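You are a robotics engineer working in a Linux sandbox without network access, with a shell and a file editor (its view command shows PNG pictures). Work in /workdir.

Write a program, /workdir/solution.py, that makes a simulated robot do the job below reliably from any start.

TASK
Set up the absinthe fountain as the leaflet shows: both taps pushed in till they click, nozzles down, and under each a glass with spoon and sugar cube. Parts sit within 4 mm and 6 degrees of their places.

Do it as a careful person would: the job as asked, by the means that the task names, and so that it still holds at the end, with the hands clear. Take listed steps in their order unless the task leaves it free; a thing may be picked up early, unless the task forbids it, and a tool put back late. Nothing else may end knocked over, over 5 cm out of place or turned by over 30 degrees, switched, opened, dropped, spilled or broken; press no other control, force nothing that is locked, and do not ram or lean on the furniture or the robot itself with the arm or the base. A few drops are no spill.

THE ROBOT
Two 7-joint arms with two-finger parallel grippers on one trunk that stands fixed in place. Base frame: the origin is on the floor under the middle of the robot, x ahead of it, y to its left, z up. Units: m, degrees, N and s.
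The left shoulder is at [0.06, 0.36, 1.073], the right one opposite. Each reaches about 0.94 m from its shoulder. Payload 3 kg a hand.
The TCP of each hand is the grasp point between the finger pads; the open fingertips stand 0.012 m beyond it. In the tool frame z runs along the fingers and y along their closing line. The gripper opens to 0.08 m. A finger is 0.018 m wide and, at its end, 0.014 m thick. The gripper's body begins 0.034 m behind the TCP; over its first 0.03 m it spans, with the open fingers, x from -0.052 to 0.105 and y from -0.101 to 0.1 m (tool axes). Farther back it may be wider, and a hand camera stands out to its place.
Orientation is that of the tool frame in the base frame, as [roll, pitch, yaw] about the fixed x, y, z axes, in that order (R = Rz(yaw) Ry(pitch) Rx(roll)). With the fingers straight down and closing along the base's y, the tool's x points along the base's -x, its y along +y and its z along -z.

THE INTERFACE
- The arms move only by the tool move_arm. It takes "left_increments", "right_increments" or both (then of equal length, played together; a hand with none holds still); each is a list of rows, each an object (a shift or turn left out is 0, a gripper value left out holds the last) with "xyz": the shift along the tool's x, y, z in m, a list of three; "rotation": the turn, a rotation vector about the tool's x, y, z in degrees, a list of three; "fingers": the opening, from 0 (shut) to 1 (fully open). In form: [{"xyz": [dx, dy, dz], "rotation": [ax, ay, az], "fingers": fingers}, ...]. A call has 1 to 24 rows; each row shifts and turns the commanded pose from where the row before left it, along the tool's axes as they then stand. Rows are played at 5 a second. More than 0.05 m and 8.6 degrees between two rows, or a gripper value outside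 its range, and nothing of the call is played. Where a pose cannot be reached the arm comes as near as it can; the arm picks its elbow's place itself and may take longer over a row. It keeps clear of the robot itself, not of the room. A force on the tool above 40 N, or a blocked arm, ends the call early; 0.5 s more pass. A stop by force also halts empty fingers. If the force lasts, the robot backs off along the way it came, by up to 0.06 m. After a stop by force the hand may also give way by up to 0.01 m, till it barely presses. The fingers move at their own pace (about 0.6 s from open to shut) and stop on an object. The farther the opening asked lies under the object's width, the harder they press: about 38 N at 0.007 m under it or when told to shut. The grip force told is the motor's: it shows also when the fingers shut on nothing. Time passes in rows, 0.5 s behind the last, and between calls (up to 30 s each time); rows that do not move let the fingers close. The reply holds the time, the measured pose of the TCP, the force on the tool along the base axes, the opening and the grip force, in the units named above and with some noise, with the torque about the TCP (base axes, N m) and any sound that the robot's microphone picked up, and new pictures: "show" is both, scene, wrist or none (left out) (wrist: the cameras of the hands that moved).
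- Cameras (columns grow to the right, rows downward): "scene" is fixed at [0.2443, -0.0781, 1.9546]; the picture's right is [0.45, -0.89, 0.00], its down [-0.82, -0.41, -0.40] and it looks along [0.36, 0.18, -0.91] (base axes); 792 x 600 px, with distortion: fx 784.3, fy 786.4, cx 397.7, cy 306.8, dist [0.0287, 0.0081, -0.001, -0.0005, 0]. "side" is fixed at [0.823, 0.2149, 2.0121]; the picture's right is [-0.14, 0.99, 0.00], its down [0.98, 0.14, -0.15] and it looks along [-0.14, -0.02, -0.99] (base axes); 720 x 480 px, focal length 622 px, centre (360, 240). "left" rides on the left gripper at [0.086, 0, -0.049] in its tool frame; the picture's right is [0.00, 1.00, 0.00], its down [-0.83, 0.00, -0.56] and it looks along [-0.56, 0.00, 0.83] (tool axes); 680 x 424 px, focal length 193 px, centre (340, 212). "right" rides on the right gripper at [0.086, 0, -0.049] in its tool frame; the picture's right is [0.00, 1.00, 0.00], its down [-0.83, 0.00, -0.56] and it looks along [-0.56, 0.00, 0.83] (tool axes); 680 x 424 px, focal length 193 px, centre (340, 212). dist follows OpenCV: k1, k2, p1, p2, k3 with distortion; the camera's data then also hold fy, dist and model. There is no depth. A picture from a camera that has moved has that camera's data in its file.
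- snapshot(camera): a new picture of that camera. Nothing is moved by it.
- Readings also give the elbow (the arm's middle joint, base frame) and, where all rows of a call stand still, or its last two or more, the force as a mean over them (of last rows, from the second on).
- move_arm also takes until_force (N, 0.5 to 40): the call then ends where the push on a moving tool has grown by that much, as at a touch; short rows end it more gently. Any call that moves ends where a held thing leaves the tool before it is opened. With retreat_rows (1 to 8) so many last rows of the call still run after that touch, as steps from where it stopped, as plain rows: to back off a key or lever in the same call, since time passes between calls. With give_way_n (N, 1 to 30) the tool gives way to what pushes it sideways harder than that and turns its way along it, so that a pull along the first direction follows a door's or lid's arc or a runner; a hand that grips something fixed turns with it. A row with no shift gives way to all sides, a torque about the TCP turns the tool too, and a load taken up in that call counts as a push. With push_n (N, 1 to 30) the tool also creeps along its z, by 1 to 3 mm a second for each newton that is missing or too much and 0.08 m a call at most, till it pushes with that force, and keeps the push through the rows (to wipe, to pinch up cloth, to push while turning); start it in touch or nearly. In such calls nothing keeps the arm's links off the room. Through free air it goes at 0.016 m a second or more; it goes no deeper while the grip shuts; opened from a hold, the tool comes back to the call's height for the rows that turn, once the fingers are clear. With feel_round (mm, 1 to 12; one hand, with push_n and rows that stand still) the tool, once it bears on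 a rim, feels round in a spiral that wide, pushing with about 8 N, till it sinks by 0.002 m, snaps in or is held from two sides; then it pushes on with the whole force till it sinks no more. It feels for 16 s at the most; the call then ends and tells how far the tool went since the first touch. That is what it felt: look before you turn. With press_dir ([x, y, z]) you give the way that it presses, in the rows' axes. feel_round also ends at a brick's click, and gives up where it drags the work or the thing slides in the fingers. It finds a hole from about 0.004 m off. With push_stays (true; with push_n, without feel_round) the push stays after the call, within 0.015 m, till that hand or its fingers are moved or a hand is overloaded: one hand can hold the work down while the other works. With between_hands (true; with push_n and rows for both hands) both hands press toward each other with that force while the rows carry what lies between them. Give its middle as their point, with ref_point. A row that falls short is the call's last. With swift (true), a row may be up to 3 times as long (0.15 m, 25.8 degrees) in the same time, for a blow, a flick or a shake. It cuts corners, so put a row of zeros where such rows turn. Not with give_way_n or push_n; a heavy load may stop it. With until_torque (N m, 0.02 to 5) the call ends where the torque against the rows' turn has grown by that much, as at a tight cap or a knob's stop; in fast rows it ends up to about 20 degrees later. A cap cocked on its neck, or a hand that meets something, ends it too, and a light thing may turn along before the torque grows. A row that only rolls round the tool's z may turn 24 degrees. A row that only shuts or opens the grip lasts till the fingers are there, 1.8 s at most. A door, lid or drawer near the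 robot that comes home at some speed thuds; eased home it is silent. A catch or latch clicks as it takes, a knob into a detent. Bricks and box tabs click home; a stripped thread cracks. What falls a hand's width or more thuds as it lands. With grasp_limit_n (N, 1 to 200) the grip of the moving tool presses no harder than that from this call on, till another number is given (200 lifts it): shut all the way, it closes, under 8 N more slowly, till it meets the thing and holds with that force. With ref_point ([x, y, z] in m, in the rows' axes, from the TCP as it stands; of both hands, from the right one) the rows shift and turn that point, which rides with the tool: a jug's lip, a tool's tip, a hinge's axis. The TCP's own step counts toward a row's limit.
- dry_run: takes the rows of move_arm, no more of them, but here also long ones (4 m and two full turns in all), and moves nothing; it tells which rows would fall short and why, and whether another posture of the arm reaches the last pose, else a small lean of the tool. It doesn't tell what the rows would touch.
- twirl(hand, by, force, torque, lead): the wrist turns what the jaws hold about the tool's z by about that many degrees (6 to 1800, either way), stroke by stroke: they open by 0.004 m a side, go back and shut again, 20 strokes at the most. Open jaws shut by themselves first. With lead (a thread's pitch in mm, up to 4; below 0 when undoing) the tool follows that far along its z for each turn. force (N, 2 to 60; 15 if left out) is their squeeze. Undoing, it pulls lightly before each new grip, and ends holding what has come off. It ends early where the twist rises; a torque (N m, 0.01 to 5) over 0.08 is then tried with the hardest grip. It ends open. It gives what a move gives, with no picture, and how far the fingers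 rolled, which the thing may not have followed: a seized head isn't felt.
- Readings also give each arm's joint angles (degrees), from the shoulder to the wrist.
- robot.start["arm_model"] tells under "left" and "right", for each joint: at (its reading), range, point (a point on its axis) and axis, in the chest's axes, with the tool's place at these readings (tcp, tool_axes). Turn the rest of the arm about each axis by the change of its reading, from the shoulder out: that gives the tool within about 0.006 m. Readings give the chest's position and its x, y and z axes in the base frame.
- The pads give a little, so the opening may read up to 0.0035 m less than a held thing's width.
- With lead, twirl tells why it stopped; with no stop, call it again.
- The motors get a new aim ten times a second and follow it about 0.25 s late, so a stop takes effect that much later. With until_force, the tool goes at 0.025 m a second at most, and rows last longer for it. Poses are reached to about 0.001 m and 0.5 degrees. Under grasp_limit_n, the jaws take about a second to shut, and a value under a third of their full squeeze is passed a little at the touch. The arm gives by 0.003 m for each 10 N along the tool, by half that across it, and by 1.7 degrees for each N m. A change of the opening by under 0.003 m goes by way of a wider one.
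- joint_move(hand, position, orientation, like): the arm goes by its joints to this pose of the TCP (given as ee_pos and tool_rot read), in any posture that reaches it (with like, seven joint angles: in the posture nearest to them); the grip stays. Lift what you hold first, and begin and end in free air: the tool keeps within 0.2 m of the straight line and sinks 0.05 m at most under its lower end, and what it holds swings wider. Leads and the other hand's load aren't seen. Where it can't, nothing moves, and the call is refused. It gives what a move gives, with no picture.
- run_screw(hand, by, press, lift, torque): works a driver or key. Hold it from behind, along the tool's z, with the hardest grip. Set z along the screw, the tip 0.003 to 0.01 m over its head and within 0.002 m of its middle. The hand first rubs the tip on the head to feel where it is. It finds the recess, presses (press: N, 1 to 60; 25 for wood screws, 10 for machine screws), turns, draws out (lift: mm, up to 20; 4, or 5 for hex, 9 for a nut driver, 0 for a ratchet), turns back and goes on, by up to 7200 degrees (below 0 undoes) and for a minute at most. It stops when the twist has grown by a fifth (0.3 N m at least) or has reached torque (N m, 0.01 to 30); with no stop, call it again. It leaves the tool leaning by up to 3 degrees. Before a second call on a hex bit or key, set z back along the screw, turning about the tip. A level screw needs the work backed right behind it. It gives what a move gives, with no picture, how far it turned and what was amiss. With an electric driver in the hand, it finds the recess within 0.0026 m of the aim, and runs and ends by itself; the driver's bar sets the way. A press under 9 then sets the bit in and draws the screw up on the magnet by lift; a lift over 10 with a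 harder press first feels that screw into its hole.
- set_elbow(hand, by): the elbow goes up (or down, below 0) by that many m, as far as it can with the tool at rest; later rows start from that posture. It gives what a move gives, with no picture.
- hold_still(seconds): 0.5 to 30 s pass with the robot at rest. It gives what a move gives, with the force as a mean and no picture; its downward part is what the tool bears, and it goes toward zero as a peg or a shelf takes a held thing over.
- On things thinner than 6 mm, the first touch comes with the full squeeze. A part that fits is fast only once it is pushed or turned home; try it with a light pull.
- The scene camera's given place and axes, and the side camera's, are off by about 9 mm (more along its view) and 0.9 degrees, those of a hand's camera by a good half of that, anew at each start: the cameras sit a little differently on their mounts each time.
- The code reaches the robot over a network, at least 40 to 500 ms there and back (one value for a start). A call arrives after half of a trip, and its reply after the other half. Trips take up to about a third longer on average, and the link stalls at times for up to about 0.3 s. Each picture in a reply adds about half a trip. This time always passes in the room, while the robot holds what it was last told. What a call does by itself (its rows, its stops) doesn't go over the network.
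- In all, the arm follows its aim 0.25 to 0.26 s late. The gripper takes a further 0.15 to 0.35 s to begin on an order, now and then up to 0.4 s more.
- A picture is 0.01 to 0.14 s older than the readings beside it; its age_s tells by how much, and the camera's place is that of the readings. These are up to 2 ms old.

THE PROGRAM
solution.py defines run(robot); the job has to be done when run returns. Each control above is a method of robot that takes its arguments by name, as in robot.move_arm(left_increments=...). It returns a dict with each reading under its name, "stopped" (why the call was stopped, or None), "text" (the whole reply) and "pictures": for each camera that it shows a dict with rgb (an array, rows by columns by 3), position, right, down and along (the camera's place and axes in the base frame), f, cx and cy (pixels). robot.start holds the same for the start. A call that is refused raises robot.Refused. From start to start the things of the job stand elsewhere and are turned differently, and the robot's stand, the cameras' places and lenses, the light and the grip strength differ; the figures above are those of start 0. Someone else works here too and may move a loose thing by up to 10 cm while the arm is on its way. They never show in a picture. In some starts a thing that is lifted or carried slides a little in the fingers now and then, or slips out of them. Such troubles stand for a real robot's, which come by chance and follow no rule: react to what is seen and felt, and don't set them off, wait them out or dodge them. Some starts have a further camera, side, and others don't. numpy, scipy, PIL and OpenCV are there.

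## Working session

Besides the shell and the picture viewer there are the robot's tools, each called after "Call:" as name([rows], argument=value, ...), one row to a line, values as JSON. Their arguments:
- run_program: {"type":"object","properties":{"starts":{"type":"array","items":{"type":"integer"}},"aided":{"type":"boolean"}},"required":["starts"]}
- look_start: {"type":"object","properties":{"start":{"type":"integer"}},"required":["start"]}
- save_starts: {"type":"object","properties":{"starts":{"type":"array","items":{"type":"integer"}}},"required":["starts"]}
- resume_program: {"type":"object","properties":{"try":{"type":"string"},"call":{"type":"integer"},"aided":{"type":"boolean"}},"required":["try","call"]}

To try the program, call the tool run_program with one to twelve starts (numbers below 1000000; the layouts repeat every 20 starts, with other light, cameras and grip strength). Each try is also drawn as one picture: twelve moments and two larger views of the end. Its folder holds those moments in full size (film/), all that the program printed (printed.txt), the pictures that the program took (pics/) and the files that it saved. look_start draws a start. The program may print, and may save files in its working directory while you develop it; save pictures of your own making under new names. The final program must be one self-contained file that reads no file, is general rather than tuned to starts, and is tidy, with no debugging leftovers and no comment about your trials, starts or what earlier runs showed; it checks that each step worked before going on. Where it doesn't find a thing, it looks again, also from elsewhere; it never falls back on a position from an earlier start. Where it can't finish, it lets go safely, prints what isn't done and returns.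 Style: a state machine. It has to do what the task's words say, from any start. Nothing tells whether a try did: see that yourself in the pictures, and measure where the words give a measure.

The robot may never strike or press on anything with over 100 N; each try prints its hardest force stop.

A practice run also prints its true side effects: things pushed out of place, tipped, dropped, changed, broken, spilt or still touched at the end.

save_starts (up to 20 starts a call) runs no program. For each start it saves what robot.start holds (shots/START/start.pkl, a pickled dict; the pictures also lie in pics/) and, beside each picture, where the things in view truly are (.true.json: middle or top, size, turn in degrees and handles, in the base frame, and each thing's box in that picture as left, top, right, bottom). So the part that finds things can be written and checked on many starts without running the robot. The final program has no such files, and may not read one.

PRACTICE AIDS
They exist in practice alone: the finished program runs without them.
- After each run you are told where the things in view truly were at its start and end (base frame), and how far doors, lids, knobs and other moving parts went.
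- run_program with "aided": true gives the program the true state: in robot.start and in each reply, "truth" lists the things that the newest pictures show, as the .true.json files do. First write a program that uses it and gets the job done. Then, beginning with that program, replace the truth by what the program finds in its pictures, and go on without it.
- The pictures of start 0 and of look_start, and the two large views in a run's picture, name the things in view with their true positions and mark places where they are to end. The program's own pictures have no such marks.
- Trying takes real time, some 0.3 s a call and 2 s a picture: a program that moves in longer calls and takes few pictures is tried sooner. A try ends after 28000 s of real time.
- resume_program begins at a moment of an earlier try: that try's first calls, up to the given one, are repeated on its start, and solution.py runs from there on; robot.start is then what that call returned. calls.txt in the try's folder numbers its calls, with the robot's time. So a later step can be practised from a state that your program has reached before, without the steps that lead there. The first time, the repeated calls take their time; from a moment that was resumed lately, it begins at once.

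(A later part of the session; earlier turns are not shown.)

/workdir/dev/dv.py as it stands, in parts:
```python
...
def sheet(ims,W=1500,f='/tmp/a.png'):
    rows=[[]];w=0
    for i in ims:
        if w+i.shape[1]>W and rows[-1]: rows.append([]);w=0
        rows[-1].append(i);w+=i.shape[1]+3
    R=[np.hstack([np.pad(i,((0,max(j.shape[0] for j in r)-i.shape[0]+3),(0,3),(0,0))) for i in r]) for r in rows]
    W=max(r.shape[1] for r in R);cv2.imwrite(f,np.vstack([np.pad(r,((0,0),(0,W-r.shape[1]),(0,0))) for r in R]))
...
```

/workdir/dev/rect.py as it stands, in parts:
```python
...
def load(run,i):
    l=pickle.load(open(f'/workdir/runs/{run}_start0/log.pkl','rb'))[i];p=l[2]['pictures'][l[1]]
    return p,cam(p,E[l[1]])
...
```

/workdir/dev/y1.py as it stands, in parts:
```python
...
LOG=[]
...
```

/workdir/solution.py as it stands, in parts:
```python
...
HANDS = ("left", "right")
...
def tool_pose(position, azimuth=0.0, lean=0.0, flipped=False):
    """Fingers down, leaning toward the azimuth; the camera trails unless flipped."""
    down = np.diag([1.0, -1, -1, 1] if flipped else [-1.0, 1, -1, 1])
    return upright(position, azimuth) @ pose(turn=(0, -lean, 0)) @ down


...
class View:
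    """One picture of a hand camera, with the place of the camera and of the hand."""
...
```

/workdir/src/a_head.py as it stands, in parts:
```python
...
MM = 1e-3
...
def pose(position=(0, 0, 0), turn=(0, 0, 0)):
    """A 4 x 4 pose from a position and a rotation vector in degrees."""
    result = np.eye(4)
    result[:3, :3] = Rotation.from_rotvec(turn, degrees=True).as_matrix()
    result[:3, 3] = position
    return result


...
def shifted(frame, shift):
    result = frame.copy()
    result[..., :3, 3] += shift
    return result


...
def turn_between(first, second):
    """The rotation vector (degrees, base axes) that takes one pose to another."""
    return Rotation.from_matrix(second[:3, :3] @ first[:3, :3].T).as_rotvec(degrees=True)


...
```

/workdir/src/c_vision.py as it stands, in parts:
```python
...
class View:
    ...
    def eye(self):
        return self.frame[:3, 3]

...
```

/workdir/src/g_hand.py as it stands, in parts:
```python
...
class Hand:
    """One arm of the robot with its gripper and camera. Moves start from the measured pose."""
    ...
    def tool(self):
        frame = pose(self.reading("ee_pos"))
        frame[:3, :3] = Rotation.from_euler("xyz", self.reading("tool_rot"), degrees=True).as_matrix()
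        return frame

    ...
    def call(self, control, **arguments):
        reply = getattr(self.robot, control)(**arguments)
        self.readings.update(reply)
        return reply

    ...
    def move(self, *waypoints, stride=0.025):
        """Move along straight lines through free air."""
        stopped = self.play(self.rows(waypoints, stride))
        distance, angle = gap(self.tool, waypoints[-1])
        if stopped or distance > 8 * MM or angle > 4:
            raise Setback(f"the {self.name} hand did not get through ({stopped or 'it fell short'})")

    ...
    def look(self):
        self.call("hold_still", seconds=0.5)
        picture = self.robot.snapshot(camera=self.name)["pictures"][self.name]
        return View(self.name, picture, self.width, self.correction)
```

```bash
cd /workdir; python3 - <<'EOF'
import pickle,numpy as np
L=pickle.load(open('runs/008_start0/log.pkl','rb'))
for i in range(20,43):
    t,h,r=L[i]
    print(i,t,h,r['t'],r[h+'_ee_pos'],[x['centre'][:2] for x in r['truth'] if x['name']=='sugar cube'])
EOF
grep -n "joint_move" runs/008_start0/calls.txt | sed -n 1,60p | awk '{printf "%s ",$2}'
```

```text
20 glass look left 207.5 [0.84, -0.0049, 0.9] [[0.786, -0.123], [0.569, -0.207]]
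21 glass at left 215.3 [0.8404, -0.0047, 0.8396] [[0.786, -0.123], [0.569, -0.207]]
22 glass held left 222.1 [0.8407, -0.0052, 0.8752] [[0.786, -0.123], [0.569, -0.207]]
23 glass hover left 235.1 [0.7711, 0.3284, 0.8695] [[0.786, -0.123], [0.569, -0.207]]
24 glass out left 241.8 [0.7592, 0.3529, 0.9021] [[0.786, -0.123], [0.569, -0.207]]
25 glass look right 260.5 [0.8914, -0.1744, 0.9011] [[0.786, -0.123], [0.569, -0.207]]
26 glass at right 268.3 [0.8905, -0.1742, 0.8397] [[0.786, -0.123], [0.569, -0.207]]
27 glass held right 275.2 [0.89, -0.1738, 0.875] [[0.786, -0.123], [0.569, -0.207]]
28 glass hover right 284.5 [0.7536, 0.1335, 0.8699] [[0.786, -0.123], [0.569, -0.207]]
29 glass out right 291.1 [0.7373, 0.1121, 0.9017] [[0.786, -0.123], [0.569, -0.207]]
30 spoon look left 306.4 [0.5492, -0.0146, 0.8222] [[0.786, -0.123], [0.569, -0.207]]
31 spoon at left 314.1 [0.5496, -0.0148, 0.7624] [[0.786, -0.123], [0.569, -0.207]]
32 spoon held left 320.0 [0.5489, -0.0154, 0.7975] [[0.786, -0.123], [0.569, -0.207]]
33 spoon hover left 330.1 [0.6971, 0.3352, 0.8723] [[0.786, -0.123], [0.569, -0.207]]
34 spoon out left 336.9 [0.6896, 0.3357, 0.914] [[0.786, -0.123], [0.569, -0.207]]
35 spoon look left 348.9 [0.5653, -0.0785, 0.8223] [[0.786, -0.123], [0.569, -0.207]]
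36 spoon at left 353.8 [0.5654, -0.0788, 0.7623] [[0.786, -0.123], [0.569, -0.207]]
37 spoon held left 359.7 [0.5648, -0.0779, 0.7965] [[0.786, -0.123], [0.569, -0.207]]
38 spoon hover left 368.8 [0.68, 0.1399, 0.8721] [[0.786, -0.123], [0.569, -0.207]]
39 spoon out left 375.7 [0.6724, 0.1405, 0.914] [[0.786, -0.123], [0.569, -0.207]]
40 cube look left 394.1 [0.5687, -0.2065, 0.8167] [[0.786, -0.123], [0.545, -0.134]]
41 cube at left 402.1 [0.5688, -0.2071, 0.7577] [[0.786, -0.123], [0.545, -0.134]]
42 cube held left 409.1 [0.5698, -0.2068, 0.7914] [[0.786, -0.123], [0.545, -0.134]]
7.4 9.7 50.1 52.0 53.8 55.7 95.5 97.4 99.3 101.8 147.3 149.8 151.4 153.9 199.2 200.9 202.6 204.5 245.5 247.3 249.1 251.0 252.8 254.6 296.4 298.6 300.4 302.3 340.6 342.5 344.4 381.4 383.3 385.4 387.2 433.9 435.8 437.6 439.4 441.2 443.1 483.1 485.1 487.0 488.8 490.6 
```

```bash
cd /workdir; df -h . | tail -1; python3 - <<'EOF'
import re
s=open('src/g_hand.py').read()
s=s.replace('''        self.call("hold_still", seconds=0.5)
        picture = self.robot.snapshot(camera=self.name)["pictures"][self.name]
        return View(self.name, picture, self.width, self.correction)
''','''        reply = self.call("move_arm", **{f"{self.name}_increments": [{}]}, show="wrist")
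        return View(self.name, reply["pictures"][self.name], self.width, self.correction)
''')
open('src/g_hand.py','w').write(s)
EOF
cat > dev/y4.py <<'EOF'
SURVEY = {
    "left": [((0.55, 0.30, 1.05), 0, 0), ((0.62, 0.33, 1.00), -40, 15), ((0.66, 0.12, 0.98), -20, -10),
             ((0.72, 0.15, 1.00), 80, 0), ((0.76, 0.22, 0.98), 0, 25), ((0.80, 0.34, 1.00), 30, 0),
             ((0.66, 0.36, 1.00), 55, 10)],
    "right": [((0.55, -0.20, 1.05), 0, 0), ((0.62, -0.25, 1.00), 40, 15), ((0.68, 0.00, 0.98), 20, -10),
              ((0.72, -0.05, 1.00), -80, 0), ((0.76, -0.08, 0.98), 0, 25), ((0.82, -0.20, 0.98), -20, 0),
              ((0.66, -0.26, 0.96), -30, 0)]}
PARK = {"left": (0.42, 0.33, 1.08), "right": (0.42, -0.35, 1.08)}
def run(robot):
  try:
    R=dict(robot.start);H={h:Hand(robot,h,R) for h in HANDS};T=R['truth']
    for n in ('right','left'):
        h=H[n];h.move(tool_pose(PARK[n]),stride=.04)
    for n,h in H.items():
        for p in SURVEY[n]:
            h.move(tool_pose(*p),stride=.04);r=h.call('move_arm',**{n+'_increments':[{}]},show='wrist')
            LOG.append(('survey',n,r))
        h.move(tool_pose(PARK[n]),stride=.04)
    print(H['left'].joints,H['right'].joints)
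  finally: pickle.dump(LOG,open('log.pkl','wb'))
EOF
cat src/*.py dev/y1.py dev/y4.py > solution.py; python3 -c "import solution"
```

```text
/dev/vda        252G  1.8G   80G   3% /
```

Call:
run_program(starts=[21,22,24,25,26,28,31,33,35,36], aided=true)

```text
start 21: the program ran to its end; ended at 59 s after 32 calls; force stops 0; side effects: none; picture: runs/014_start21/film.png
truly, at the start (base frame, m): fountain base middle [0.764, 0.102, 0.76], turned -76.0 degrees; fountain stem middle [0.779, 0.366, 0.812], turned 116.0 degrees; fountain globe middle [0.57, 0.301, 0.807], turned -30.0 degrees; ice basket middle [0.592, 0.437, 0.778], turned 151.0 degrees; fountain lid middle [0.761, 0.483, 0.761], turned -25.0 degrees; absinthe glass middle [0.883, -0.352, 0.789], turned -177.0 degrees; absinthe spoon middle [0.607, -0.104, 0.758], turned -177.0 degrees; sugar cube middle [0.897, -0.089, 0.748], turned 3.0 degrees; absinthe glass middle [0.779, -0.241, 0.789], turned -112.0 degrees; absinthe spoon middle [0.611, -0.17, 0.758], turned -177.0 degrees; sugar cube middle [0.781, -0.171, 0.748], turned -55.0 degrees; fountain tap middle [0.577, 0.145, 0.776], turned -75.0 degrees; fountain tap middle [0.603, 0.048, 0.776], turned -75.0 degrees; spoon rest middle [0.62, -0.136, 0.748], turned -87.0 degrees; sugar dish middle [0.66, -0.285, 0.744], turned 0.0 degrees; tap block middle [0.59, 0.096, 0.753], turned -75.0 degrees
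truly, at the end (base frame, m): fountain base middle [0.764, 0.102, 0.76], turned -76.0 degrees; fountain stem middle [0.779, 0.366, 0.812], turned 116.0 degrees; fountain globe middle [0.57, 0.301, 0.807], turned -30.0 degrees; ice basket middle [0.592, 0.437, 0.778], turned 151.0 degrees; fountain lid middle [0.761, 0.483, 0.761], turned -25.0 degrees; absinthe glass middle [0.883, -0.352, 0.789], turned -177.0 degrees; absinthe spoon middle [0.607, -0.104, 0.758], turned -177.0 degrees; sugar cube middle [0.897, -0.089, 0.748], turned 3.0 degrees; absinthe glass middle [0.779, -0.241, 0.789], turned -112.0 degrees; absinthe spoon middle [0.611, -0.17, 0.758], turned -177.0 degrees; sugar cube middle [0.781, -0.171, 0.748], turned -55.0 degrees; fountain tap middle [0.577, 0.145, 0.776], turned -75.0 degrees; fountain tap middle [0.603, 0.048, 0.776], turned -75.0 degrees; sugar dish middle [0.66, -0.285, 0.744], turned 0.0 degrees; tap block middle [0.59, 0.096, 0.753], turned -75.0 degrees; spoon rest middle [0.62, -0.136, 0.748], turned -87.0 degrees
[ 18.2 -35.2 -12.2 150.4  -8.   64.3  11.7] [ 18.7 -35.4 -15.4 150.2  -9.8  64.4  10.1]

start 22: the program ran to its end; ended at 55 s after 32 calls; force stops 0; side effects: none; picture: runs/014_start22/film.png
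truly, at the start (base frame, m): fountain base middle [0.782, 0.225, 0.76], turned -90.0 degrees; fountain stem middle [0.577, 0.485, 0.812], turned 43.0 degrees; fountain globe middle [0.704, 0.452, 0.807], turned -168.0 degrees; ice basket middle [0.664, 0.587, 0.778], turned -65.0 degrees; fountain lid middle [0.809, 0.57, 0.761], turned -132.0 degrees; absinthe glass middle [0.791, -0.011, 0.789], turned 100.0 degrees; absinthe spoon middle [0.575, 0.066, 0.758], turned 177.0 degrees; sugar cube middle [0.679, 0.21, 0.748], turned -95.0 degrees; absinthe glass middle [0.791, -0.102, 0.789], turned 120.0 degrees; absinthe spoon middle [0.572, 0.0, 0.758], turned 177.0 degrees; sugar cube middle [0.689, -0.06, 0.748], turned -175.0 degrees; fountain tap middle [0.597, 0.302, 0.776], turned -89.0 degrees; fountain tap middle [0.598, 0.202, 0.776], turned -89.0 degrees; spoon rest middle [0.584, 0.033, 0.748], turned -93.0 degrees; sugar dish middle [0.66, -0.135, 0.744], turned 0.0 degrees; tap block middle [0.598, 0.252, 0.753], turned -89.0 degrees
truly, at the end (base frame, m): fountain base middle [0.782, 0.225, 0.76], turned -90.0 degrees; fountain stem middle [0.577, 0.485, 0.812], turned 43.0 degrees; fountain globe middle [0.704, 0.452, 0.807], turned -168.0 degrees; ice basket middle [0.664, 0.587, 0.778], turned -65.0 degrees; fountain lid middle [0.809, 0.57, 0.761], turned -132.0 degrees; absinthe glass middle [0.791, -0.011, 0.789], turned 100.0 degrees; absinthe spoon middle [0.575, 0.066, 0.758], turned 177.0 degrees; sugar cube middle [0.679, 0.21, 0.748], turned -95.0 degrees; absinthe glass middle [0.791, -0.102, 0.789], turned 120.0 degrees; absinthe spoon middle [0.572, 0.0, 0.758], turned 177.0 degrees; sugar cube middle [0.689, -0.06, 0.748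], turned -175.0 degrees; fountain tap middle [0.597, 0.302, 0.776], turned -89.0 degrees; fountain tap middle [0.598, 0.202, 0.776], turned -89.0 degrees; tap block middle [0.598, 0.252, 0.753], turned -89.0 degrees
truly, parts that move: back bar lamp switch rocker turns from -7 (shut) to 7 (open) degrees: 7 at the start, 7 to 7 on the way, 7 at the end
[ 20.3 -34.8 -14.  150.   -9.1  64.4  13. ] [ 19.  -35.7 -15.7 150.2 -10.   64.4  10.8]

start 24: the program ran to its end; ended at 57 s after 32 calls; force stops 0; side effects: none; picture: runs/014_start24/film.png
truly, at the start (base frame, m): fountain base middle [0.75, 0.165, 0.76], turned -91.0 degrees; fountain stem middle [0.57, 0.392, 0.812], turned -131.0 degrees; fountain globe middle [0.695, 0.438, 0.807], turned 50.0 degrees; ice basket middle [0.619, 0.583, 0.778], turned 26.0 degrees; fountain lid middle [0.795, 0.572, 0.761], turned -140.0 degrees; absinthe glass middle [0.727, -0.273, 0.789], turned 125.0 degrees; absinthe spoon middle [0.742, -0.034, 0.758], turned -170.0 degrees; sugar cube middle [0.593, -0.032, 0.748], turned 154.0 degrees; absinthe glass middle [0.881, -0.157, 0.789], turned -81.0 degrees; absinthe spoon middle [0.754, -0.099, 0.758], turned -170.0 degrees; sugar cube middle [0.849, 0.087, 0.748], turned -151.0 degrees; fountain tap middle [0.594, 0.215, 0.776], turned -89.0 degrees; fountain tap middle [0.596, 0.115, 0.776], turned -89.0 degrees; sugar dish middle [0.66, -0.185, 0.744], turned 0.0 degrees; tap block middle [0.595, 0.165, 0.753], turned -89.0 degrees; spoon rest middle [0.759, -0.065, 0.748], turned -80.0 degrees
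truly, at the end (base frame, m): fountain base middle [0.75, 0.165, 0.76], turned -91.0 degrees; fountain stem middle [0.57, 0.392, 0.812], turned -131.0 degrees; fountain globe middle [0.695, 0.438, 0.807], turned 50.0 degrees; ice basket middle [0.619, 0.583, 0.778], turned 26.0 degrees; fountain lid middle [0.795, 0.572, 0.761], turned -140.0 degrees; absinthe glass middle [0.727, -0.273, 0.789], turned 125.0 degrees; absinthe spoon middle [0.742, -0.034, 0.758], turned -170.0 degrees; sugar cube middle [0.593, -0.032, 0.748], turned 154.0 degrees; absinthe glass middle [0.881, -0.157, 0.789], turned -81.0 degrees; absinthe spoon middle [0.754, -0.099, 0.758], turned -170.0 degrees; sugar cube middle [0.849, 0.087, 0.748], turned -151.0 degrees; fountain tap middle [0.594, 0.215, 0.776], turned -89.0 degrees; fountain tap middle [0.596, 0.115, 0.776], turned -89.0 degrees; back bar lamp switch rocker middle [0.57, 0.685, 1.193], turned to 7.0 degrees (shut -7.0, open 7.0); tap block middle [0.595, 0.165, 0.753], turned -89.0 degrees; sugar dish middle [0.66, -0.185, 0.744], turned 0.0 degrees
truly, parts that move: back bar lamp switch rocker turns from -7 (shut) to 7 (open) degrees: 7 at the start, 7 to 7 on the way, 7 at the end
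[ 18.6 -35.2 -12.4 150.   -8.1  64.6  12.3] [ 15.5 -35.6 -12.5 150.7  -7.7  64.1   8.7]

start 25: the program ran to its end; ended at 53 s after 32 calls; force stops 0; side effects: none; picture: runs/014_start25/film.png
truly, at the start (base frame, m): fountain base middle [0.746, 0.105, 0.76], turned -90.0 degrees; fountain stem middle [0.535, 0.281, 0.812], turned -100.0 degrees; fountain globe middle [0.788, 0.397, 0.807], turned -28.0 degrees; ice basket middle [0.617, 0.447, 0.778], turned -160.0 degrees; fountain lid middle [0.776, 0.518, 0.761], turned 105.0 degrees; absinthe glass middle [0.841, -0.11, 0.789], turned 3.0 degrees; absinthe spoon middle [0.716, -0.091, 0.758], turned -178.0 degrees; sugar cube middle [0.793, -0.215, 0.748], turned 4.0 degrees; absinthe glass middle [0.898, -0.202, 0.789], turned -129.0 degrees; absinthe spoon middle [0.718, -0.157, 0.758], turned -178.0 degrees; sugar cube middle [0.847, -0.051, 0.748], turned 56.0 degrees; fountain tap middle [0.572, 0.114, 0.776], turned -73.0 degrees; fountain tap middle [0.601, 0.018, 0.776], turned -73.0 degrees; tap block middle [0.587, 0.066, 0.753], turned -73.0 degrees; sugar dish middle [0.66, -0.235, 0.744], turned 0.0 degrees; spoon rest middle [0.728, -0.124, 0.748], turned -88.0 degrees
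truly, at the end (base frame, m): fountain base middle [0.746, 0.105, 0.76], turned -90.0 degrees; fountain stem middle [0.535, 0.281, 0.812], turned -100.0 degrees; fountain globe middle [0.788, 0.397, 0.807], turned -28.0 degrees; ice basket middle [0.617, 0.447, 0.778], turned -160.0 degrees; fountain lid middle [0.776, 0.518, 0.761], turned 105.0 degrees; absinthe glass middle [0.841, -0.11, 0.789], turned 3.0 degrees; absinthe spoon middle [0.716, -0.091, 0.758], turned -178.0 degrees; sugar cube middle [0.793, -0.215, 0.748], turned 4.0 degrees; absinthe glass middle [0.898, -0.202, 0.789], turned -129.0 degrees; absinthe spoon middle [0.718, -0.157, 0.758], turned -178.0 degrees; sugar cube middle [0.847, -0.051, 0.748], turned 56.0 degrees; fountain tap middle [0.572, 0.114, 0.776], turned -73.0 degrees; fountain tap middle [0.601, 0.018, 0.776], turned -73.0 degrees; back bar lamp switch rocker middle [0.57, 0.635, 1.193], turned to 7.0 degrees (shut -7.0, open 7.0); sugar dish middle [0.66, -0.235, 0.744], turned 0.0 degrees
truly, parts that move: back bar lamp switch rocker turns from -7 (shut) to 7 (open) degrees: 7 at the start, 7 to 7 on the way, 7 at the end
[ 21.9 -35.5 -15.4 149.3  -9.5  65.5  13.4] [ 19.7 -35.4 -16.2 149.9 -10.6  64.8  10.8]

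start 26: the program ran to its end; ended at 58 s after 32 calls; force stops 0; side effects: none; picture: runs/014_start26/film.png
truly, at the start (base frame, m): fountain base middle [0.816, 0.085, 0.76], turned 84.0 degrees; fountain stem middle [0.587, 0.43, 0.812], turned 14.0 degrees; fountain globe middle [0.763, 0.372, 0.807], turned -78.0 degrees; ice basket middle [0.59, 0.243, 0.778], turned 14.0 degrees; fountain lid middle [0.816, 0.528, 0.761], turned 23.0 degrees; absinthe glass middle [0.876, -0.339, 0.789], turned -25.0 degrees; absinthe spoon middle [0.644, -0.06, 0.758], turned -173.0 degrees; sugar cube middle [0.878, -0.114, 0.748], turned -12.0 degrees; absinthe glass middle [0.793, -0.206, 0.789], turned -8.0 degrees; absinthe spoon middle [0.652, -0.126, 0.758], turned -173.0 degrees; sugar cube middle [0.67, 0.074, 0.748], turned 78.0 degrees; fountain tap middle [0.578, 0.137, 0.776], turned -82.0 degrees; fountain tap middle [0.592, 0.038, 0.776], turned -82.0 degrees; tap block middle [0.585, 0.087, 0.753], turned -82.0 degrees; spoon rest middle [0.659, -0.091, 0.748], turned -83.0 degrees; sugar dish middle [0.66, -0.285, 0.744], turned 0.0 degrees
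truly, at the end (base frame, m): fountain base middle [0.816, 0.085, 0.76], turned 84.0 degrees; fountain stem middle [0.587, 0.43, 0.812], turned 14.0 degrees; fountain globe middle [0.763, 0.372, 0.807], turned -78.0 degrees; ice basket middle [0.59, 0.243, 0.778], turned 14.0 degrees; fountain lid middle [0.816, 0.528, 0.761], turned 23.0 degrees; absinthe glass middle [0.876, -0.339, 0.789], turned -25.0 degrees; absinthe spoon middle [0.644, -0.06, 0.758], turned -173.0 degrees; sugar cube middle [0.878, -0.114, 0.748], turned -12.0 degrees; absinthe glass middle [0.793, -0.206, 0.789], turned -8.0 degrees; absinthe spoon middle [0.652, -0.126, 0.758], turned -173.0 degrees; sugar cube middle [0.67, 0.074, 0.748], turned 78.0 degrees; fountain tap middle [0.578, 0.137, 0.776], turned -82.0 degrees; fountain tap middle [0.592, 0.038, 0.776], turned -82.0 degrees; back bar lamp switch rocker middle [0.57, 0.585, 1.193], turned to 7.0 degrees (shut -7.0, open 7.0); sugar dish middle [0.66, -0.285, 0.744], turned 0.0 degrees; tap block middle [0.585, 0.087, 0.753], turned -82.0 degrees
truly, parts that move: back bar lamp switch rocker turns from -7 (shut) to 7 (open) degrees: 7 at the start, 7 to 7 on the way, 7 at the end
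[ 20.1 -35.  -14.1 149.9  -8.7  64.7  12. ] [ 12.5 -34.7  -9.8 150.2  -6.4  64.3   7. ]

start 28: the program ran to its end; ended at 58 s after 32 calls; force stops 0; side effects: none; picture: runs/014_start28/film.png
truly, at the start (base frame, m): fountain base middle [0.737, 0.109, 0.76], turned -93.0 degrees; fountain stem middle [0.698, 0.301, 0.812], turned -178.0 degrees; fountain globe middle [0.794, 0.368, 0.807], turned -92.0 degrees; ice basket middle [0.75, 0.513, 0.778], turned 24.0 degrees; fountain lid middle [0.674, 0.38, 0.761], turned 179.0 degrees; absinthe glass middle [0.89, -0.257, 0.789], turned 56.0 degrees; absinthe spoon middle [0.619, -0.098, 0.758], turned 179.0 degrees; sugar cube middle [0.77, -0.275, 0.748], turned 31.0 degrees; absinthe glass middle [0.908, -0.147, 0.789], turned 53.0 degrees; absinthe spoon middle [0.617, -0.164, 0.758], turned 179.0 degrees; sugar cube middle [0.77, -0.127, 0.748], turned -53.0 degrees; fountain tap middle [0.577, 0.214, 0.776], turned -98.0 degrees; fountain tap middle [0.564, 0.115, 0.776], turned -98.0 degrees; spoon rest middle [0.629, -0.132, 0.748], turned -91.0 degrees; sugar dish middle [0.66, -0.235, 0.744], turned 0.0 degrees; tap block middle [0.571, 0.165, 0.753], turned -98.0 degrees
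truly, at the end (base frame, m): fountain base middle [0.737, 0.109, 0.76], turned -93.0 degrees; fountain stem middle [0.698, 0.301, 0.812], turned -178.0 degrees; fountain globe middle [0.794, 0.368, 0.807], turned -92.0 degrees; ice basket middle [0.75, 0.513, 0.778], turned 24.0 degrees; fountain lid middle [0.674, 0.38, 0.761], turned 179.0 degrees; absinthe glass middle [0.89, -0.257, 0.789], turned 56.0 degrees; absinthe spoon middle [0.619, -0.098, 0.758], turned 179.0 degrees; sugar cube middle [0.77, -0.275, 0.748], turned 31.0 degrees; absinthe glass middle [0.908, -0.147, 0.789], turned 53.0 degrees; absinthe spoon middle [0.617, -0.164, 0.758], turned 179.0 degrees; sugar cube middle [0.77, -0.127, 0.748], turned -53.0 degrees; fountain tap middle [0.577, 0.214, 0.776], turned -98.0 degrees; fountain tap middle [0.564, 0.115, 0.776], turned -98.0 degrees; tap block middle [0.571, 0.165, 0.753], turned -98.0 degrees; sugar dish middle [0.66, -0.235, 0.744], turned 0.0 degrees
[ 19.8 -34.7 -13.6 149.4  -8.3  64.9  12. ] [ 14.7 -35.2 -11.9 150.   -7.3  64.6   8.3]

start 31: the program ran to its end; ended at 57 s after 32 calls; force stops 0; side effects: none; picture: runs/014_start31/film.png
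truly, at the start (base frame, m): fountain base middle [0.789, 0.187, 0.76], turned -76.0 degrees; fountain stem middle [0.59, 0.552, 0.812], turned -137.0 degrees; fountain globe middle [0.83, 0.458, 0.807], turned 98.0 degrees; ice basket middle [0.691, 0.47, 0.778], turned -16.0 degrees; fountain lid middle [0.721, 0.563, 0.761], turned -1.0 degrees; absinthe glass middle [0.791, -0.058, 0.789], turned -146.0 degrees; absinthe spoon middle [0.601, 0.089, 0.758], turned 154.0 degrees; sugar cube middle [0.826, -0.139, 0.748], turned -38.0 degrees; absinthe glass middle [0.789, -0.233, 0.789], turned -89.0 degrees; absinthe spoon middle [0.572, 0.029, 0.758], turned 154.0 degrees; sugar cube middle [0.632, -0.081, 0.748], turned -88.0 degrees; fountain tap middle [0.621, 0.304, 0.776], turned -86.0 degrees; fountain tap middle [0.628, 0.204, 0.776], turned -86.0 degrees; tap block middle [0.624, 0.254, 0.753], turned -86.0 degrees; spoon rest middle [0.596, 0.054, 0.748], turned -116.0 degrees; sugar dish middle [0.66, -0.185, 0.744], turned 0.0 degrees
truly, at the end (base frame, m): fountain base middle [0.789, 0.187, 0.76], turned -76.0 degrees; fountain stem middle [0.59, 0.552, 0.812], turned -137.0 degrees; fountain globe middle [0.83, 0.458, 0.807], turned 98.0 degrees; ice basket middle [0.691, 0.47, 0.778], turned -16.0 degrees; fountain lid middle [0.721, 0.563, 0.761], turned -1.0 degrees; absinthe glass middle [0.791, -0.058, 0.789], turned -146.0 degrees; absinthe spoon middle [0.601, 0.089, 0.758], turned 154.0 degrees; sugar cube middle [0.826, -0.139, 0.748], turned -38.0 degrees; absinthe glass middle [0.789, -0.233, 0.789], turned -89.0 degrees; absinthe spoon middle [0.572, 0.029, 0.758], turned 154.0 degrees; sugar cube middle [0.632, -0.081, 0.748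], turned -88.0 degrees; fountain tap middle [0.621, 0.304, 0.776], turned -86.0 degrees; fountain tap middle [0.628, 0.204, 0.776], turned -86.0 degrees; tap block middle [0.624, 0.254, 0.753], turned -86.0 degrees; back bar lamp switch rocker middle [0.57, 0.685, 1.193], turned to 7.0 degrees (shut -7.0, open 7.0); sugar dish middle [0.66, -0.185, 0.744], turned 0.0 degrees
truly, parts that move: back bar lamp switch rocker turns from -7 (shut) to 7 (open) degrees: 7 at the start, 7 to 7 on the way, 7 at the end
[ 15.7 -34.4  -9.9 149.8  -6.3  64.5  10. ] [ 19.9 -35.6 -16.5 150.  -10.9  64.9  11.1]

start 33: the program ran to its end; ended at 59 s after 32 calls; force stops 0; side effects: none; picture: runs/014_start33/film.png
truly, at the start (base frame, m): fountain base middle [0.73, 0.193, 0.76], turned -94.0 degrees; fountain stem middle [0.573, 0.463, 0.812], turned 112.0 degrees; fountain globe middle [0.766, 0.479, 0.807], turned 65.0 degrees; ice basket middle [0.576, 0.349, 0.778], turned -27.0 degrees; fountain lid middle [0.751, 0.615, 0.761], turned 146.0 degrees; absinthe glass middle [0.8, -0.022, 0.789], turned 121.0 degrees; absinthe spoon middle [0.633, -0.012, 0.758], turned 171.0 degrees; sugar cube middle [0.83, -0.152, 0.748], turned -59.0 degrees; absinthe glass middle [0.926, -0.123, 0.789], turned 81.0 degrees; absinthe spoon middle [0.623, -0.078, 0.758], turned 171.0 degrees; sugar cube middle [0.668, -0.27, 0.748], turned -170.0 degrees; fountain tap middle [0.567, 0.205, 0.776], turned -88.0 degrees; fountain tap middle [0.571, 0.105, 0.776], turned -88.0 degrees; spoon rest middle [0.639, -0.047, 0.748], turned -99.0 degrees; sugar dish middle [0.66, -0.185, 0.744], turned 0.0 degrees; tap block middle [0.569, 0.155, 0.753], turned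 -88.0 degrees
truly, at the end (base frame, m): fountain base middle [0.73, 0.193, 0.76], turned -94.0 degrees; fountain stem middle [0.573, 0.463, 0.812], turned 112.0 degrees; fountain globe middle [0.766, 0.479, 0.807], turned 65.0 degrees; ice basket middle [0.576, 0.349, 0.778], turned -27.0 degrees; fountain lid middle [0.751, 0.615, 0.761], turned 146.0 degrees; absinthe glass middle [0.8, -0.022, 0.789], turned 121.0 degrees; absinthe spoon middle [0.633, -0.012, 0.758], turned 171.0 degrees; sugar cube middle [0.83, -0.152, 0.748], turned -59.0 degrees; absinthe glass middle [0.926, -0.123, 0.789], turned 81.0 degrees; absinthe spoon middle [0.623, -0.078, 0.758], turned 171.0 degrees; sugar cube middle [0.668, -0.27, 0.748], turned -170.0 degrees; fountain tap middle [0.567, 0.205, 0.776], turned -88.0 degrees; fountain tap middle [0.571, 0.105, 0.776], turned -88.0 degrees; back bar lamp switch rocker middle [0.57, 0.685, 1.193], turned to 7.0 degrees (shut -7.0, open 7.0); tap block middle [0.569, 0.155, 0.753], turned -88.0 degrees; sugar dish middle [0.66, -0.185, 0.744], turned 0.0 degrees
truly, parts that move: back bar lamp switch rocker turns from -7 (shut) to 7 (open) degrees: 7 at the start, 7 to 7 on the way, 7 at the end
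[ 19.  -34.7 -13.3 149.9  -8.7  64.2  11.9] [ 21.9 -35.4 -18.5 149.3 -11.4  65.2  11.5]

start 35: the program ran to its end; ended at 60 s after 32 calls; force stops 0; side effects: none; picture: runs/014_start35/film.png
truly, at the start (base frame, m): fountain base middle [0.81, 0.212, 0.76], turned -90.0 degrees; fountain stem middle [0.589, 0.473, 0.812], turned 11.0 degrees; fountain globe middle [0.73, 0.471, 0.807], turned 21.0 degrees; ice basket middle [0.589, 0.573, 0.778], turned -71.0 degrees; fountain lid middle [0.751, 0.674, 0.761], turned 169.0 degrees; absinthe glass middle [0.779, -0.023, 0.789], turned 2.0 degrees; absinthe spoon middle [0.623, 0.019, 0.758], turned -167.0 degrees; sugar cube middle [0.891, -0.093, 0.748], turned -122.0 degrees; absinthe glass middle [0.833, -0.167, 0.789], turned 150.0 degrees; absinthe spoon middle [0.638, -0.045, 0.758], turned -167.0 degrees; sugar cube middle [0.698, 0.138, 0.748], turned 4.0 degrees; fountain tap middle [0.604, 0.346, 0.776], turned -72.0 degrees; fountain tap middle [0.635, 0.251, 0.776], turned -72.0 degrees; tap block middle [0.62, 0.299, 0.753], turned -72.0 degrees; sugar dish middle [0.66, -0.135, 0.744], turned 0.0 degrees; spoon rest middle [0.642, -0.01, 0.748], turned -77.0 degrees
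truly, at the end (base frame, m): fountain base middle [0.81, 0.212, 0.76], turned -90.0 degrees; fountain stem middle [0.589, 0.473, 0.812], turned 11.0 degrees; fountain globe middle [0.73, 0.471, 0.807], turned 21.0 degrees; ice basket middle [0.589, 0.573, 0.778], turned -71.0 degrees; fountain lid middle [0.751, 0.674, 0.761], turned 169.0 degrees; absinthe glass middle [0.779, -0.023, 0.789], turned 2.0 degrees; absinthe spoon middle [0.623, 0.019, 0.758], turned -167.0 degrees; sugar cube middle [0.891, -0.093, 0.748], turned -122.0 degrees; absinthe glass middle [0.833, -0.167, 0.789], turned 150.0 degrees; absinthe spoon middle [0.638, -0.045, 0.758], turned -167.0 degrees; sugar cube middle [0.698, 0.138, 0.748], turned 4.0 degrees; fountain tap middle [0.604, 0.346, 0.776], turned -72.0 degrees; fountain tap middle [0.635, 0.251, 0.776], turned -72.0 degrees; tap block middle [0.62, 0.299, 0.753], turned -72.0 degrees; back bar lamp switch rocker middle [0.57, 0.735, 1.193], turned to 7.0 degrees (shut -7.0, open 7.0)
truly, parts that move: back bar lamp switch rocker turns from -7 (shut) to 7 (open) degrees: 7 at the start, 7 to 7 on the way, 7 at the end
[ 20.3 -35.1 -14.  150.   -9.3  64.7  12.9] [ 16.1 -35.  -12.9 150.1  -8.   64.1   8.7]

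start 36: the program ran to its end; ended at 51 s after 32 calls; force stops 0; side effects: none; picture: runs/014_start36/film.png
truly, at the start (base frame, m): fountain base middle [0.781, 0.095, 0.76], turned -96.0 degrees; fountain stem middle [0.814, 0.446, 0.812], turned -97.0 degrees; fountain globe middle [0.596, 0.267, 0.807], turned -70.0 degrees; ice basket middle [0.72, 0.372, 0.778], turned 153.0 degrees; fountain lid middle [0.592, 0.434, 0.761], turned 142.0 degrees; absinthe glass middle [0.813, -0.152, 0.789], turned 0.0 degrees; absinthe spoon middle [0.6, -0.106, 0.758], turned -161.0 degrees; sugar cube middle [0.552, -0.283, 0.748], turned 152.0 degrees; absinthe glass middle [0.933, -0.156, 0.789], turned 111.0 degrees; absinthe spoon middle [0.621, -0.169, 0.758], turned -161.0 degrees; sugar cube middle [0.564, -0.241, 0.748], turned 100.0 degrees; fountain tap middle [0.596, 0.129, 0.776], turned -75.0 degrees; fountain tap middle [0.622, 0.032, 0.776], turned -75.0 degrees; spoon rest middle [0.62, -0.134, 0.748], turned -71.0 degrees; sugar dish middle [0.66, -0.285, 0.744], turned 0.0 degrees; tap block middle [0.609, 0.08, 0.753], turned -75.0 degrees
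truly, at the end (base frame, m): fountain base middle [0.781, 0.095, 0.76], turned -96.0 degrees; fountain stem middle [0.814, 0.446, 0.812], turned -97.0 degrees; fountain globe middle [0.596, 0.267, 0.807], turned -70.0 degrees; ice basket middle [0.72, 0.372, 0.778], turned 153.0 degrees; fountain lid middle [0.592, 0.434, 0.761], turned 142.0 degrees; absinthe glass middle [0.813, -0.152, 0.789], turned 0.0 degrees; absinthe spoon middle [0.6, -0.106, 0.758], turned -161.0 degrees; sugar cube middle [0.552, -0.283, 0.748], turned 152.0 degrees; absinthe glass middle [0.933, -0.156, 0.789], turned 111.0 degrees; absinthe spoon middle [0.621, -0.169, 0.758], turned -161.0 degrees; sugar cube middle [0.564, -0.241, 0.748], turned 100.0 degrees; fountain tap middle [0.596, 0.129, 0.776], turned -75.0 degrees; fountain tap middle [0.622, 0.032, 0.776], turned -75.0 degrees; sugar dish middle [0.66, -0.285, 0.744], turned 0.0 degrees; spoon rest middle [0.62, -0.134, 0.748], turned -71.0 degrees
[ 20.2 -34.8 -14.  150.   -9.1  64.2  12.6] [ 12.9 -34.5 -10.  149.6  -6.2  64.6   7.3]
```

```bash
cd /workdir; cat > /tmp/v.py <<'EOF'
exec(open('/workdir/dev/dv.py').read())
ims=[]
for st in (21,22,24,25,26,28,31,33,35,36):
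    L=pickle.load(open(f'runs/014_start{st}/log.pkl','rb'))
    for k,h in ((6,'left'),(7,'right')):
        ims.append(cv2.resize(L[k][2]['pictures'][h]['rgb'][::-1,::-1,::-1],None,fx=.55,fy=.55,interpolation=cv2.INTER_AREA))
sheet(ims,1520)
EOF
python3 /tmp/v.py
```

```text
(no output)
```

View /tmp/a.png

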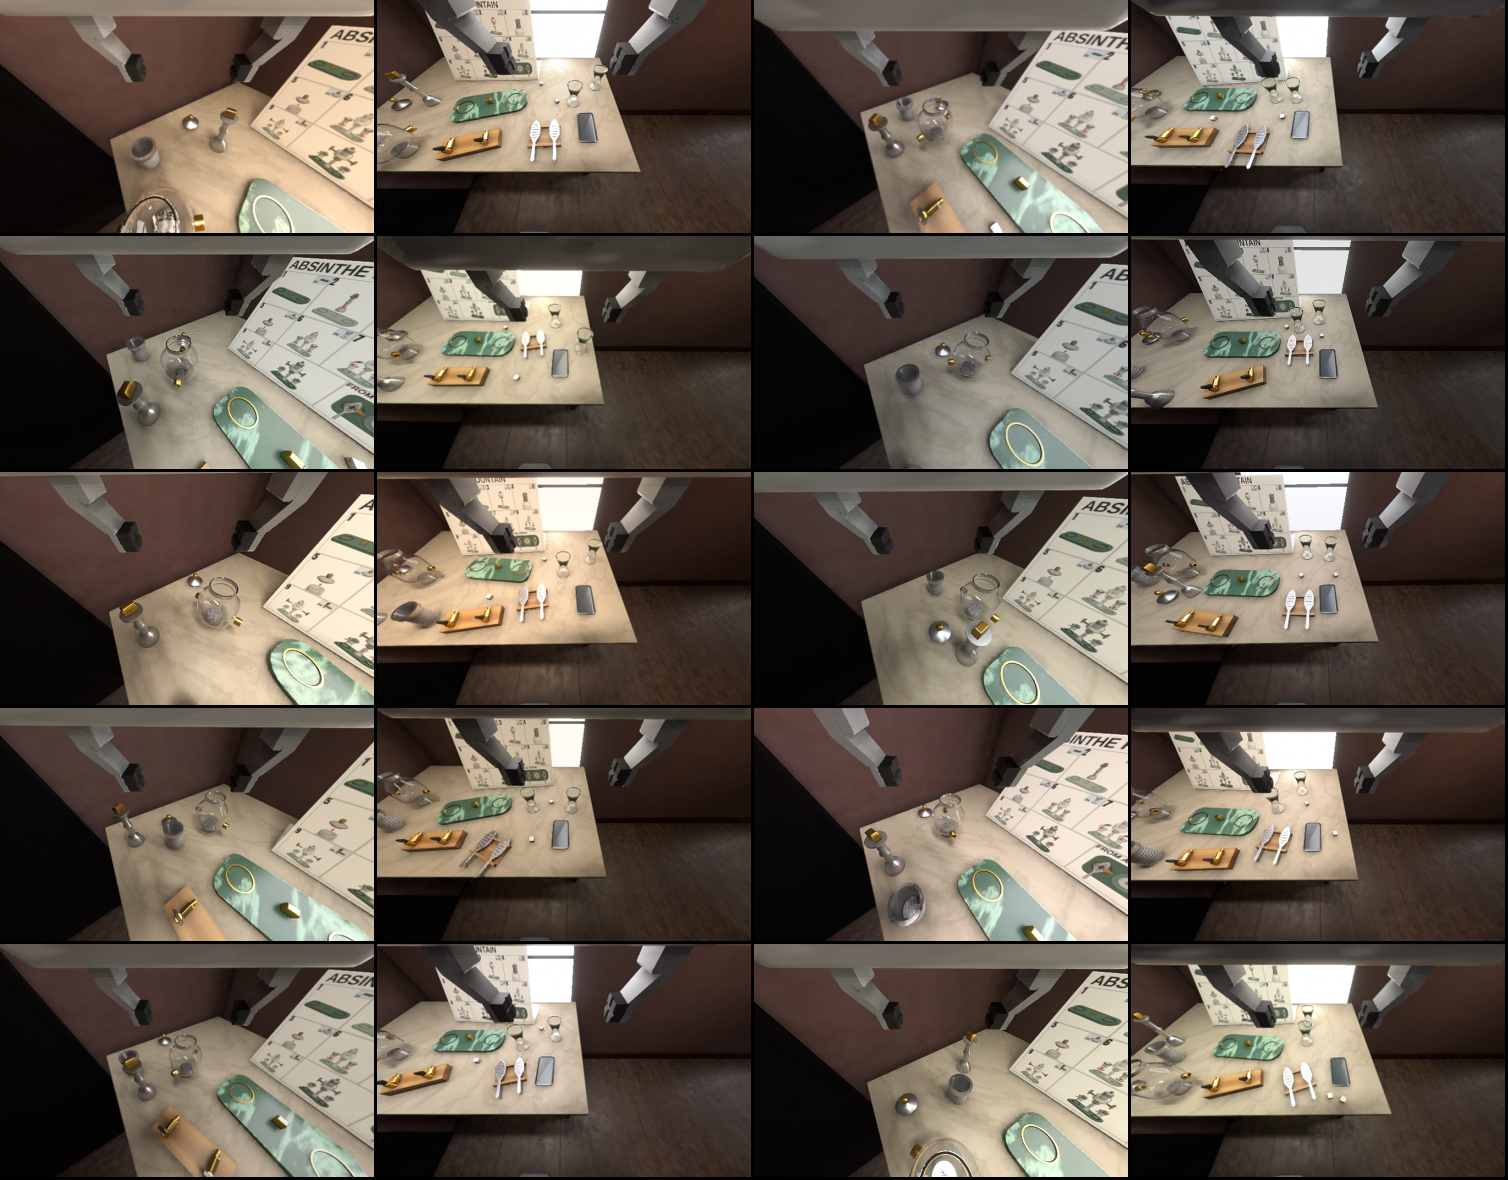

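```bash
cd /workdir; cat > src/d_survey.py <<'EOF'
# ---------------------------------------------------------------- calibrating the cameras, measuring the room

def matched_features(views):
    """For each pair of views: their numbers and the pixels of what both show."""
    sift, found = cv2.SIFT_create(contrastThreshold=0.01), []
    for view in views:
        points, looks = sift.detectAndCompute(cv2.cvtColor(view.rgb, cv2.COLOR_RGB2GRAY), None)
        found.append((np.array([point.pt for point in points]) - 0.25, np.sqrt(looks / looks.sum(1, keepdims=True))))
    pairs = []
    for i, j in itertools.combinations(range(len(views)), 2):
        nearest = cv2.BFMatcher().knnMatch(found[i][1], found[j][1], 2)
        indices = np.array([(a.queryIdx, a.trainIdx) for a, b in nearest if a.distance < 0.8 * b.distance], int)
        first, second = (found[k][0][column] for k, column in zip((i, j), indices.reshape(-1, 2).T))
        moved = np.linalg.norm(first - second, axis=1) > 3
        pairs.append((i, j, first[moved], second[moved]))
    return pairs


def ray_misses(first, second, first_pixels, second_pixels):
    """By how many pixels the rays through matched features miss each other."""
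    a, b = first.rays(first_pixels), second.rays(second_pixels)
    baseline = second.eye - first.eye
    normal_a, normal_b = np.cross(baseline, b), np.cross(a, baseline)
    slopes = [normal @ view.frame[:3, :2] * (rays @ view.frame[:3, 2:3]) / view.focal
              for normal, rays, view in ((normal_a, a, first), (normal_b, b, second))]
    return np.einsum("ij,ij->i", a, normal_a) / np.linalg.norm(np.hstack(slopes), axis=1)


def calibrate(views):
    """Find how each camera really sits on its hand; gives the corrections and a cloud of points."""
    def corrections(values):
        return {hand: pose(row[:3] * MM, row[3:]) for hand, row in zip(HANDS, values[:12].reshape(2, 6))}

    def misses(values):
        for view in views:
            view.frame = shifted(view.nominal @ corrections(values)[view.hand],
                                 values[12:] * MM * (view.hand == "right"))
        return [ray_misses(views[i], views[j], a, b) for i, j, a, b in pairs]

    pairs, values = matched_features(views), np.zeros(15)
    spread = np.r_[[20, 20, 20, 2, 2, 2] * 2, 2, 2, 2]
    for limit in (10, 4, 1.5, 1.0):
        pairs = [(i, j, a[abs(miss) < limit], b[abs(miss) < limit]) for (i, j, a, b), miss in zip(pairs, misses(values))]
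        pairs = [pair for pair in pairs if len(pair[2]) >= 8]
        values = least_squares(lambda trial: np.concatenate(misses(trial) + [trial / spread]), values,
                               loss="cauchy", f_scale=limit / 4, diff_step=None).x
    misses(values)
    cloud = []
    for i, j, first_pixels, second_pixels in pairs:
        a, b = views[i].rays(first_pixels), views[j].rays(second_pixels)
        normal = np.cross(a, b)
        size = np.einsum("ij,ij->i", normal, normal)
        reach = np.einsum("ij,ij->i", np.cross(views[j].eye - views[i].eye, b), normal) / np.maximum(size, 1e-9)
        cloud.append((views[i].eye + reach[:, None] * a)[(size > 0.03) & (reach > 0.05) & (reach < 0.8)])
    return corrections(values), np.vstack(cloud), values


EOF
cat > /tmp/c.py <<'EOF'
import time
exec(open('/workdir/dev/dv.py').read())
for st in (21,22,24,25,26,28,31,33,35,36):
    L=pickle.load(open(f'runs/014_start{st}/log.pkl','rb'))
    V=[View(h,r['pictures'][h],.08,np.eye(4)) for t,h,r in L]
    t=time.time();C,cloud,val=calibrate(V)
    print(st,val,len(cloud),'%.1f'%(time.time()-t))
    for hand in HANDS:
        D=np.array([v.tool[:3,3]-r[h+'_ee_pos'] for v,(t,h,r) in zip(V,L) if h==hand])*1e3
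        Dt=np.array([v.tool[:3,:3].T@(v.tool[:3,3]-r[h+'_ee_pos']) for v,(t,h,r) in zip(V,L) if h==hand])*1e3
        A=np.array([turn_between(v.tool,pose(turn=Rotation.from_euler('xyz',r[h+'_tool_rot'],degrees=True).as_rotvec(degrees=True))) for v,(t,h,r) in zip(V,L) if h==hand])
        print('   ',D.mean(0),D.std(0),Dt.mean(0),Dt.std(0),A.mean(0),A.std(0))
    pickle.dump((C,cloud,val),open(f'runs/014_start{st}/cal.pkl','wb'))
EOF
python3 /tmp/c.py
```

```text
21 [ 1.12  0.21 -0.97 -0.04 -0.08  0.07 -0.88 -0.88 11.54 -0.02  0.04 -0.28 -0.41 -0.16 -0.39] 4046 11.6
    [ 0.38 -0.43 -0.18] [0.24 0.25 0.15] [-0.27 -0.41  0.25] [0.36 0.2  0.18] [0.02 0.02 0.09] [0.05 0.03 0.04]
    [ 0.68 -0.66  0.39] [0.2  0.21 0.09] [-0.7  -0.57 -0.32] [0.25 0.35 0.22] [0.02 0.02 0.09] [0.03 0.03 0.02]
22 [-0.62  2.37 -7.65 -0.05  0.27 -0.14  0.58 -5.28 -7.18  0.45 -0.02 -0.3  -0.64 -0.27 -0.11] 3614 12.1
    [ 0.29 -0.51 -0.21] [0.24 0.09 0.15] [-0.14 -0.37  0.26] [0.41 0.26 0.13] [ 0.    0.   -0.04] [0.03 0.03 0.02]
    [ 0.51 -1.02  0.52] [0.22 0.18 0.08] [-0.64 -0.77 -0.46] [0.51 0.4  0.19] [ 0.   -0.01 -0.02] [0.02 0.04 0.02]
24 [ -3.52  -3.16  -5.66   0.14   0.19  -0.05   1.17   0.15 -13.8    0.     0.06  -0.37  -0.61  -0.9   -0.45] 3206 10.3
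    [ 0.61  0.12 -0.34] [0.2  0.18 0.26] [-0.48 -0.02  0.41] [0.18 0.38 0.25] [-0.01  0.01  0.04] [0.05 0.02 0.04]
    [ 1.89  0.42 -0.87] [0.48 0.72 0.3 ] [-1.84  0.55  1.09] [0.54 0.35 0.19] [ 0.02 -0.02  0.06] [0.03 0.03 0.03]
25 [ 2.76 -3.04 -6.31 -0.23 -0.05  0.39  2.87  2.32  5.58  0.27 -0.15 -0.13 -0.31 -1.47 -1.71] 2877 10.4
    [ 0.08  0.31 -0.41] [0.17 0.23 0.25] [-0.21  0.16  0.43] [0.25 0.21 0.25] [0.11 0.02 0.04] [0.04 0.02 0.03]
    [0.02 0.7  0.31] [0.1  0.12 0.18] [-0.01  0.56 -0.28] [0.4  0.25 0.16] [0.1  0.02 0.04] [0.03 0.03 0.02]
26 [-1.01  1.66  6.22  0.18  0.37  0.53 -2.04  1.12  5.27  0.01 -0.35  0.66 -0.26  0.1  -0.47] 3868 12.6
    [-0.17 -0.25 -0.23] [0.17 0.15 0.17] [ 0.18 -0.11  0.24] [0.23 0.19 0.18] [ 0.02  0.09 -0.05] [0.03 0.03 0.03]
    [-0.27 -0.69  0.48] [0.17 0.12 0.29] [ 0.04 -0.6  -0.49] [0.42 0.22 0.3 ] [ 0.03  0.06 -0.08] [0.02 0.02 0.01]
28 [-7.36 -0.65 -3.21 -0.19  0.2   0.34  0.99 -2.83  4.86 -0.1   0.11  0.9   0.17 -0.32 -0.75] 3518 11.8
    [-0.11  0.47 -0.28] [0.11 0.22 0.14] [-0.06  0.37  0.28] [0.34 0.19 0.15] [0.02 0.03 0.04] [0.03 0.03 0.04]
    [-0.56  0.74  0.43] [0.21 0.17 0.21] [ 0.41  0.52 -0.43] [0.38 0.59 0.22] [0.05 0.01 0.05] [0.02 0.02 0.03]
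31 [-0.35  3.07  0.32 -0.02 -0.08 -0.25  3.61 -4.23 -1.81 -0.21 -0.13 -0.14 -0.11  0.47 -0.36] 3974 14.1
    [ 0.19 -0.47 -0.2 ] [0.24 0.13 0.08] [-0.07 -0.39  0.23] [0.31 0.25 0.08] [ 0.04  0.05 -0.01] [0.03 0.03 0.03]
    [ 0.18 -0.7   0.26] [0.09 0.12 0.18] [-0.3  -0.55 -0.24] [0.31 0.25 0.17] [ 0.05  0.04 -0.  ] [0.03 0.04 0.02]
33 [ 5.61 -0.93  7.84 -0.77 -0.2  -0.28 -3.64  0.64 -2.36 -0.73 -0.11 -0.11 -0.4  -0.95 -0.24] 3442 11.3
    [ 0.39  0.36 -0.27] [0.16 0.21 0.09] [-0.45  0.18  0.33] [0.22 0.18 0.09] [-0.06  0.04  0.1 ] [0.03 0.03 0.03]
    [0.51 0.68 0.44] [0.15 0.29 0.17] [-0.43  0.62 -0.36] [0.47 0.29 0.22] [-0.06  0.06  0.08] [0.02 0.02 0.02]
35 [ 4.31 -3.15 -9.26 -0.29  0.12  0.14 -3.36 -0.77  4.05 -0.06 -0.   -0.04  0.33 -0.24 -1.06] 3829 11.4
    [ 0.11  0.49 -0.43] [0.14 0.24 0.27] [-0.26  0.38  0.45] [0.28 0.15 0.26] [-0.05 -0.13 -0.02] [0.04 0.03 0.02]
    [0.03 1.04 0.36] [0.28 0.13 0.16] [ 0.01  0.89 -0.28] [0.56 0.38 0.12] [-0.05 -0.11 -0.04] [0.04 0.02 0.02]
36 [ 3.51  3.4  -2.72  0.24 -0.16 -0.09  0.25  0.98 -2.3  -0.35 -0.46  0.15  0.45 -0.53 -0.09] 2976 10.8
    [-0.2   0.36 -0.37] [0.26 0.15 0.12] [0.05 0.33 0.39] [0.31 0.17 0.13] [-0.01 -0.06 -0.  ] [0.03 0.03 0.02]
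    [-0.54  0.57  0.24] [0.18 0.15 0.15] [ 0.44  0.44 -0.24] [0.29 0.44 0.16] [-0.02 -0.04 -0.04] [0.02 0.02 0.03]
```

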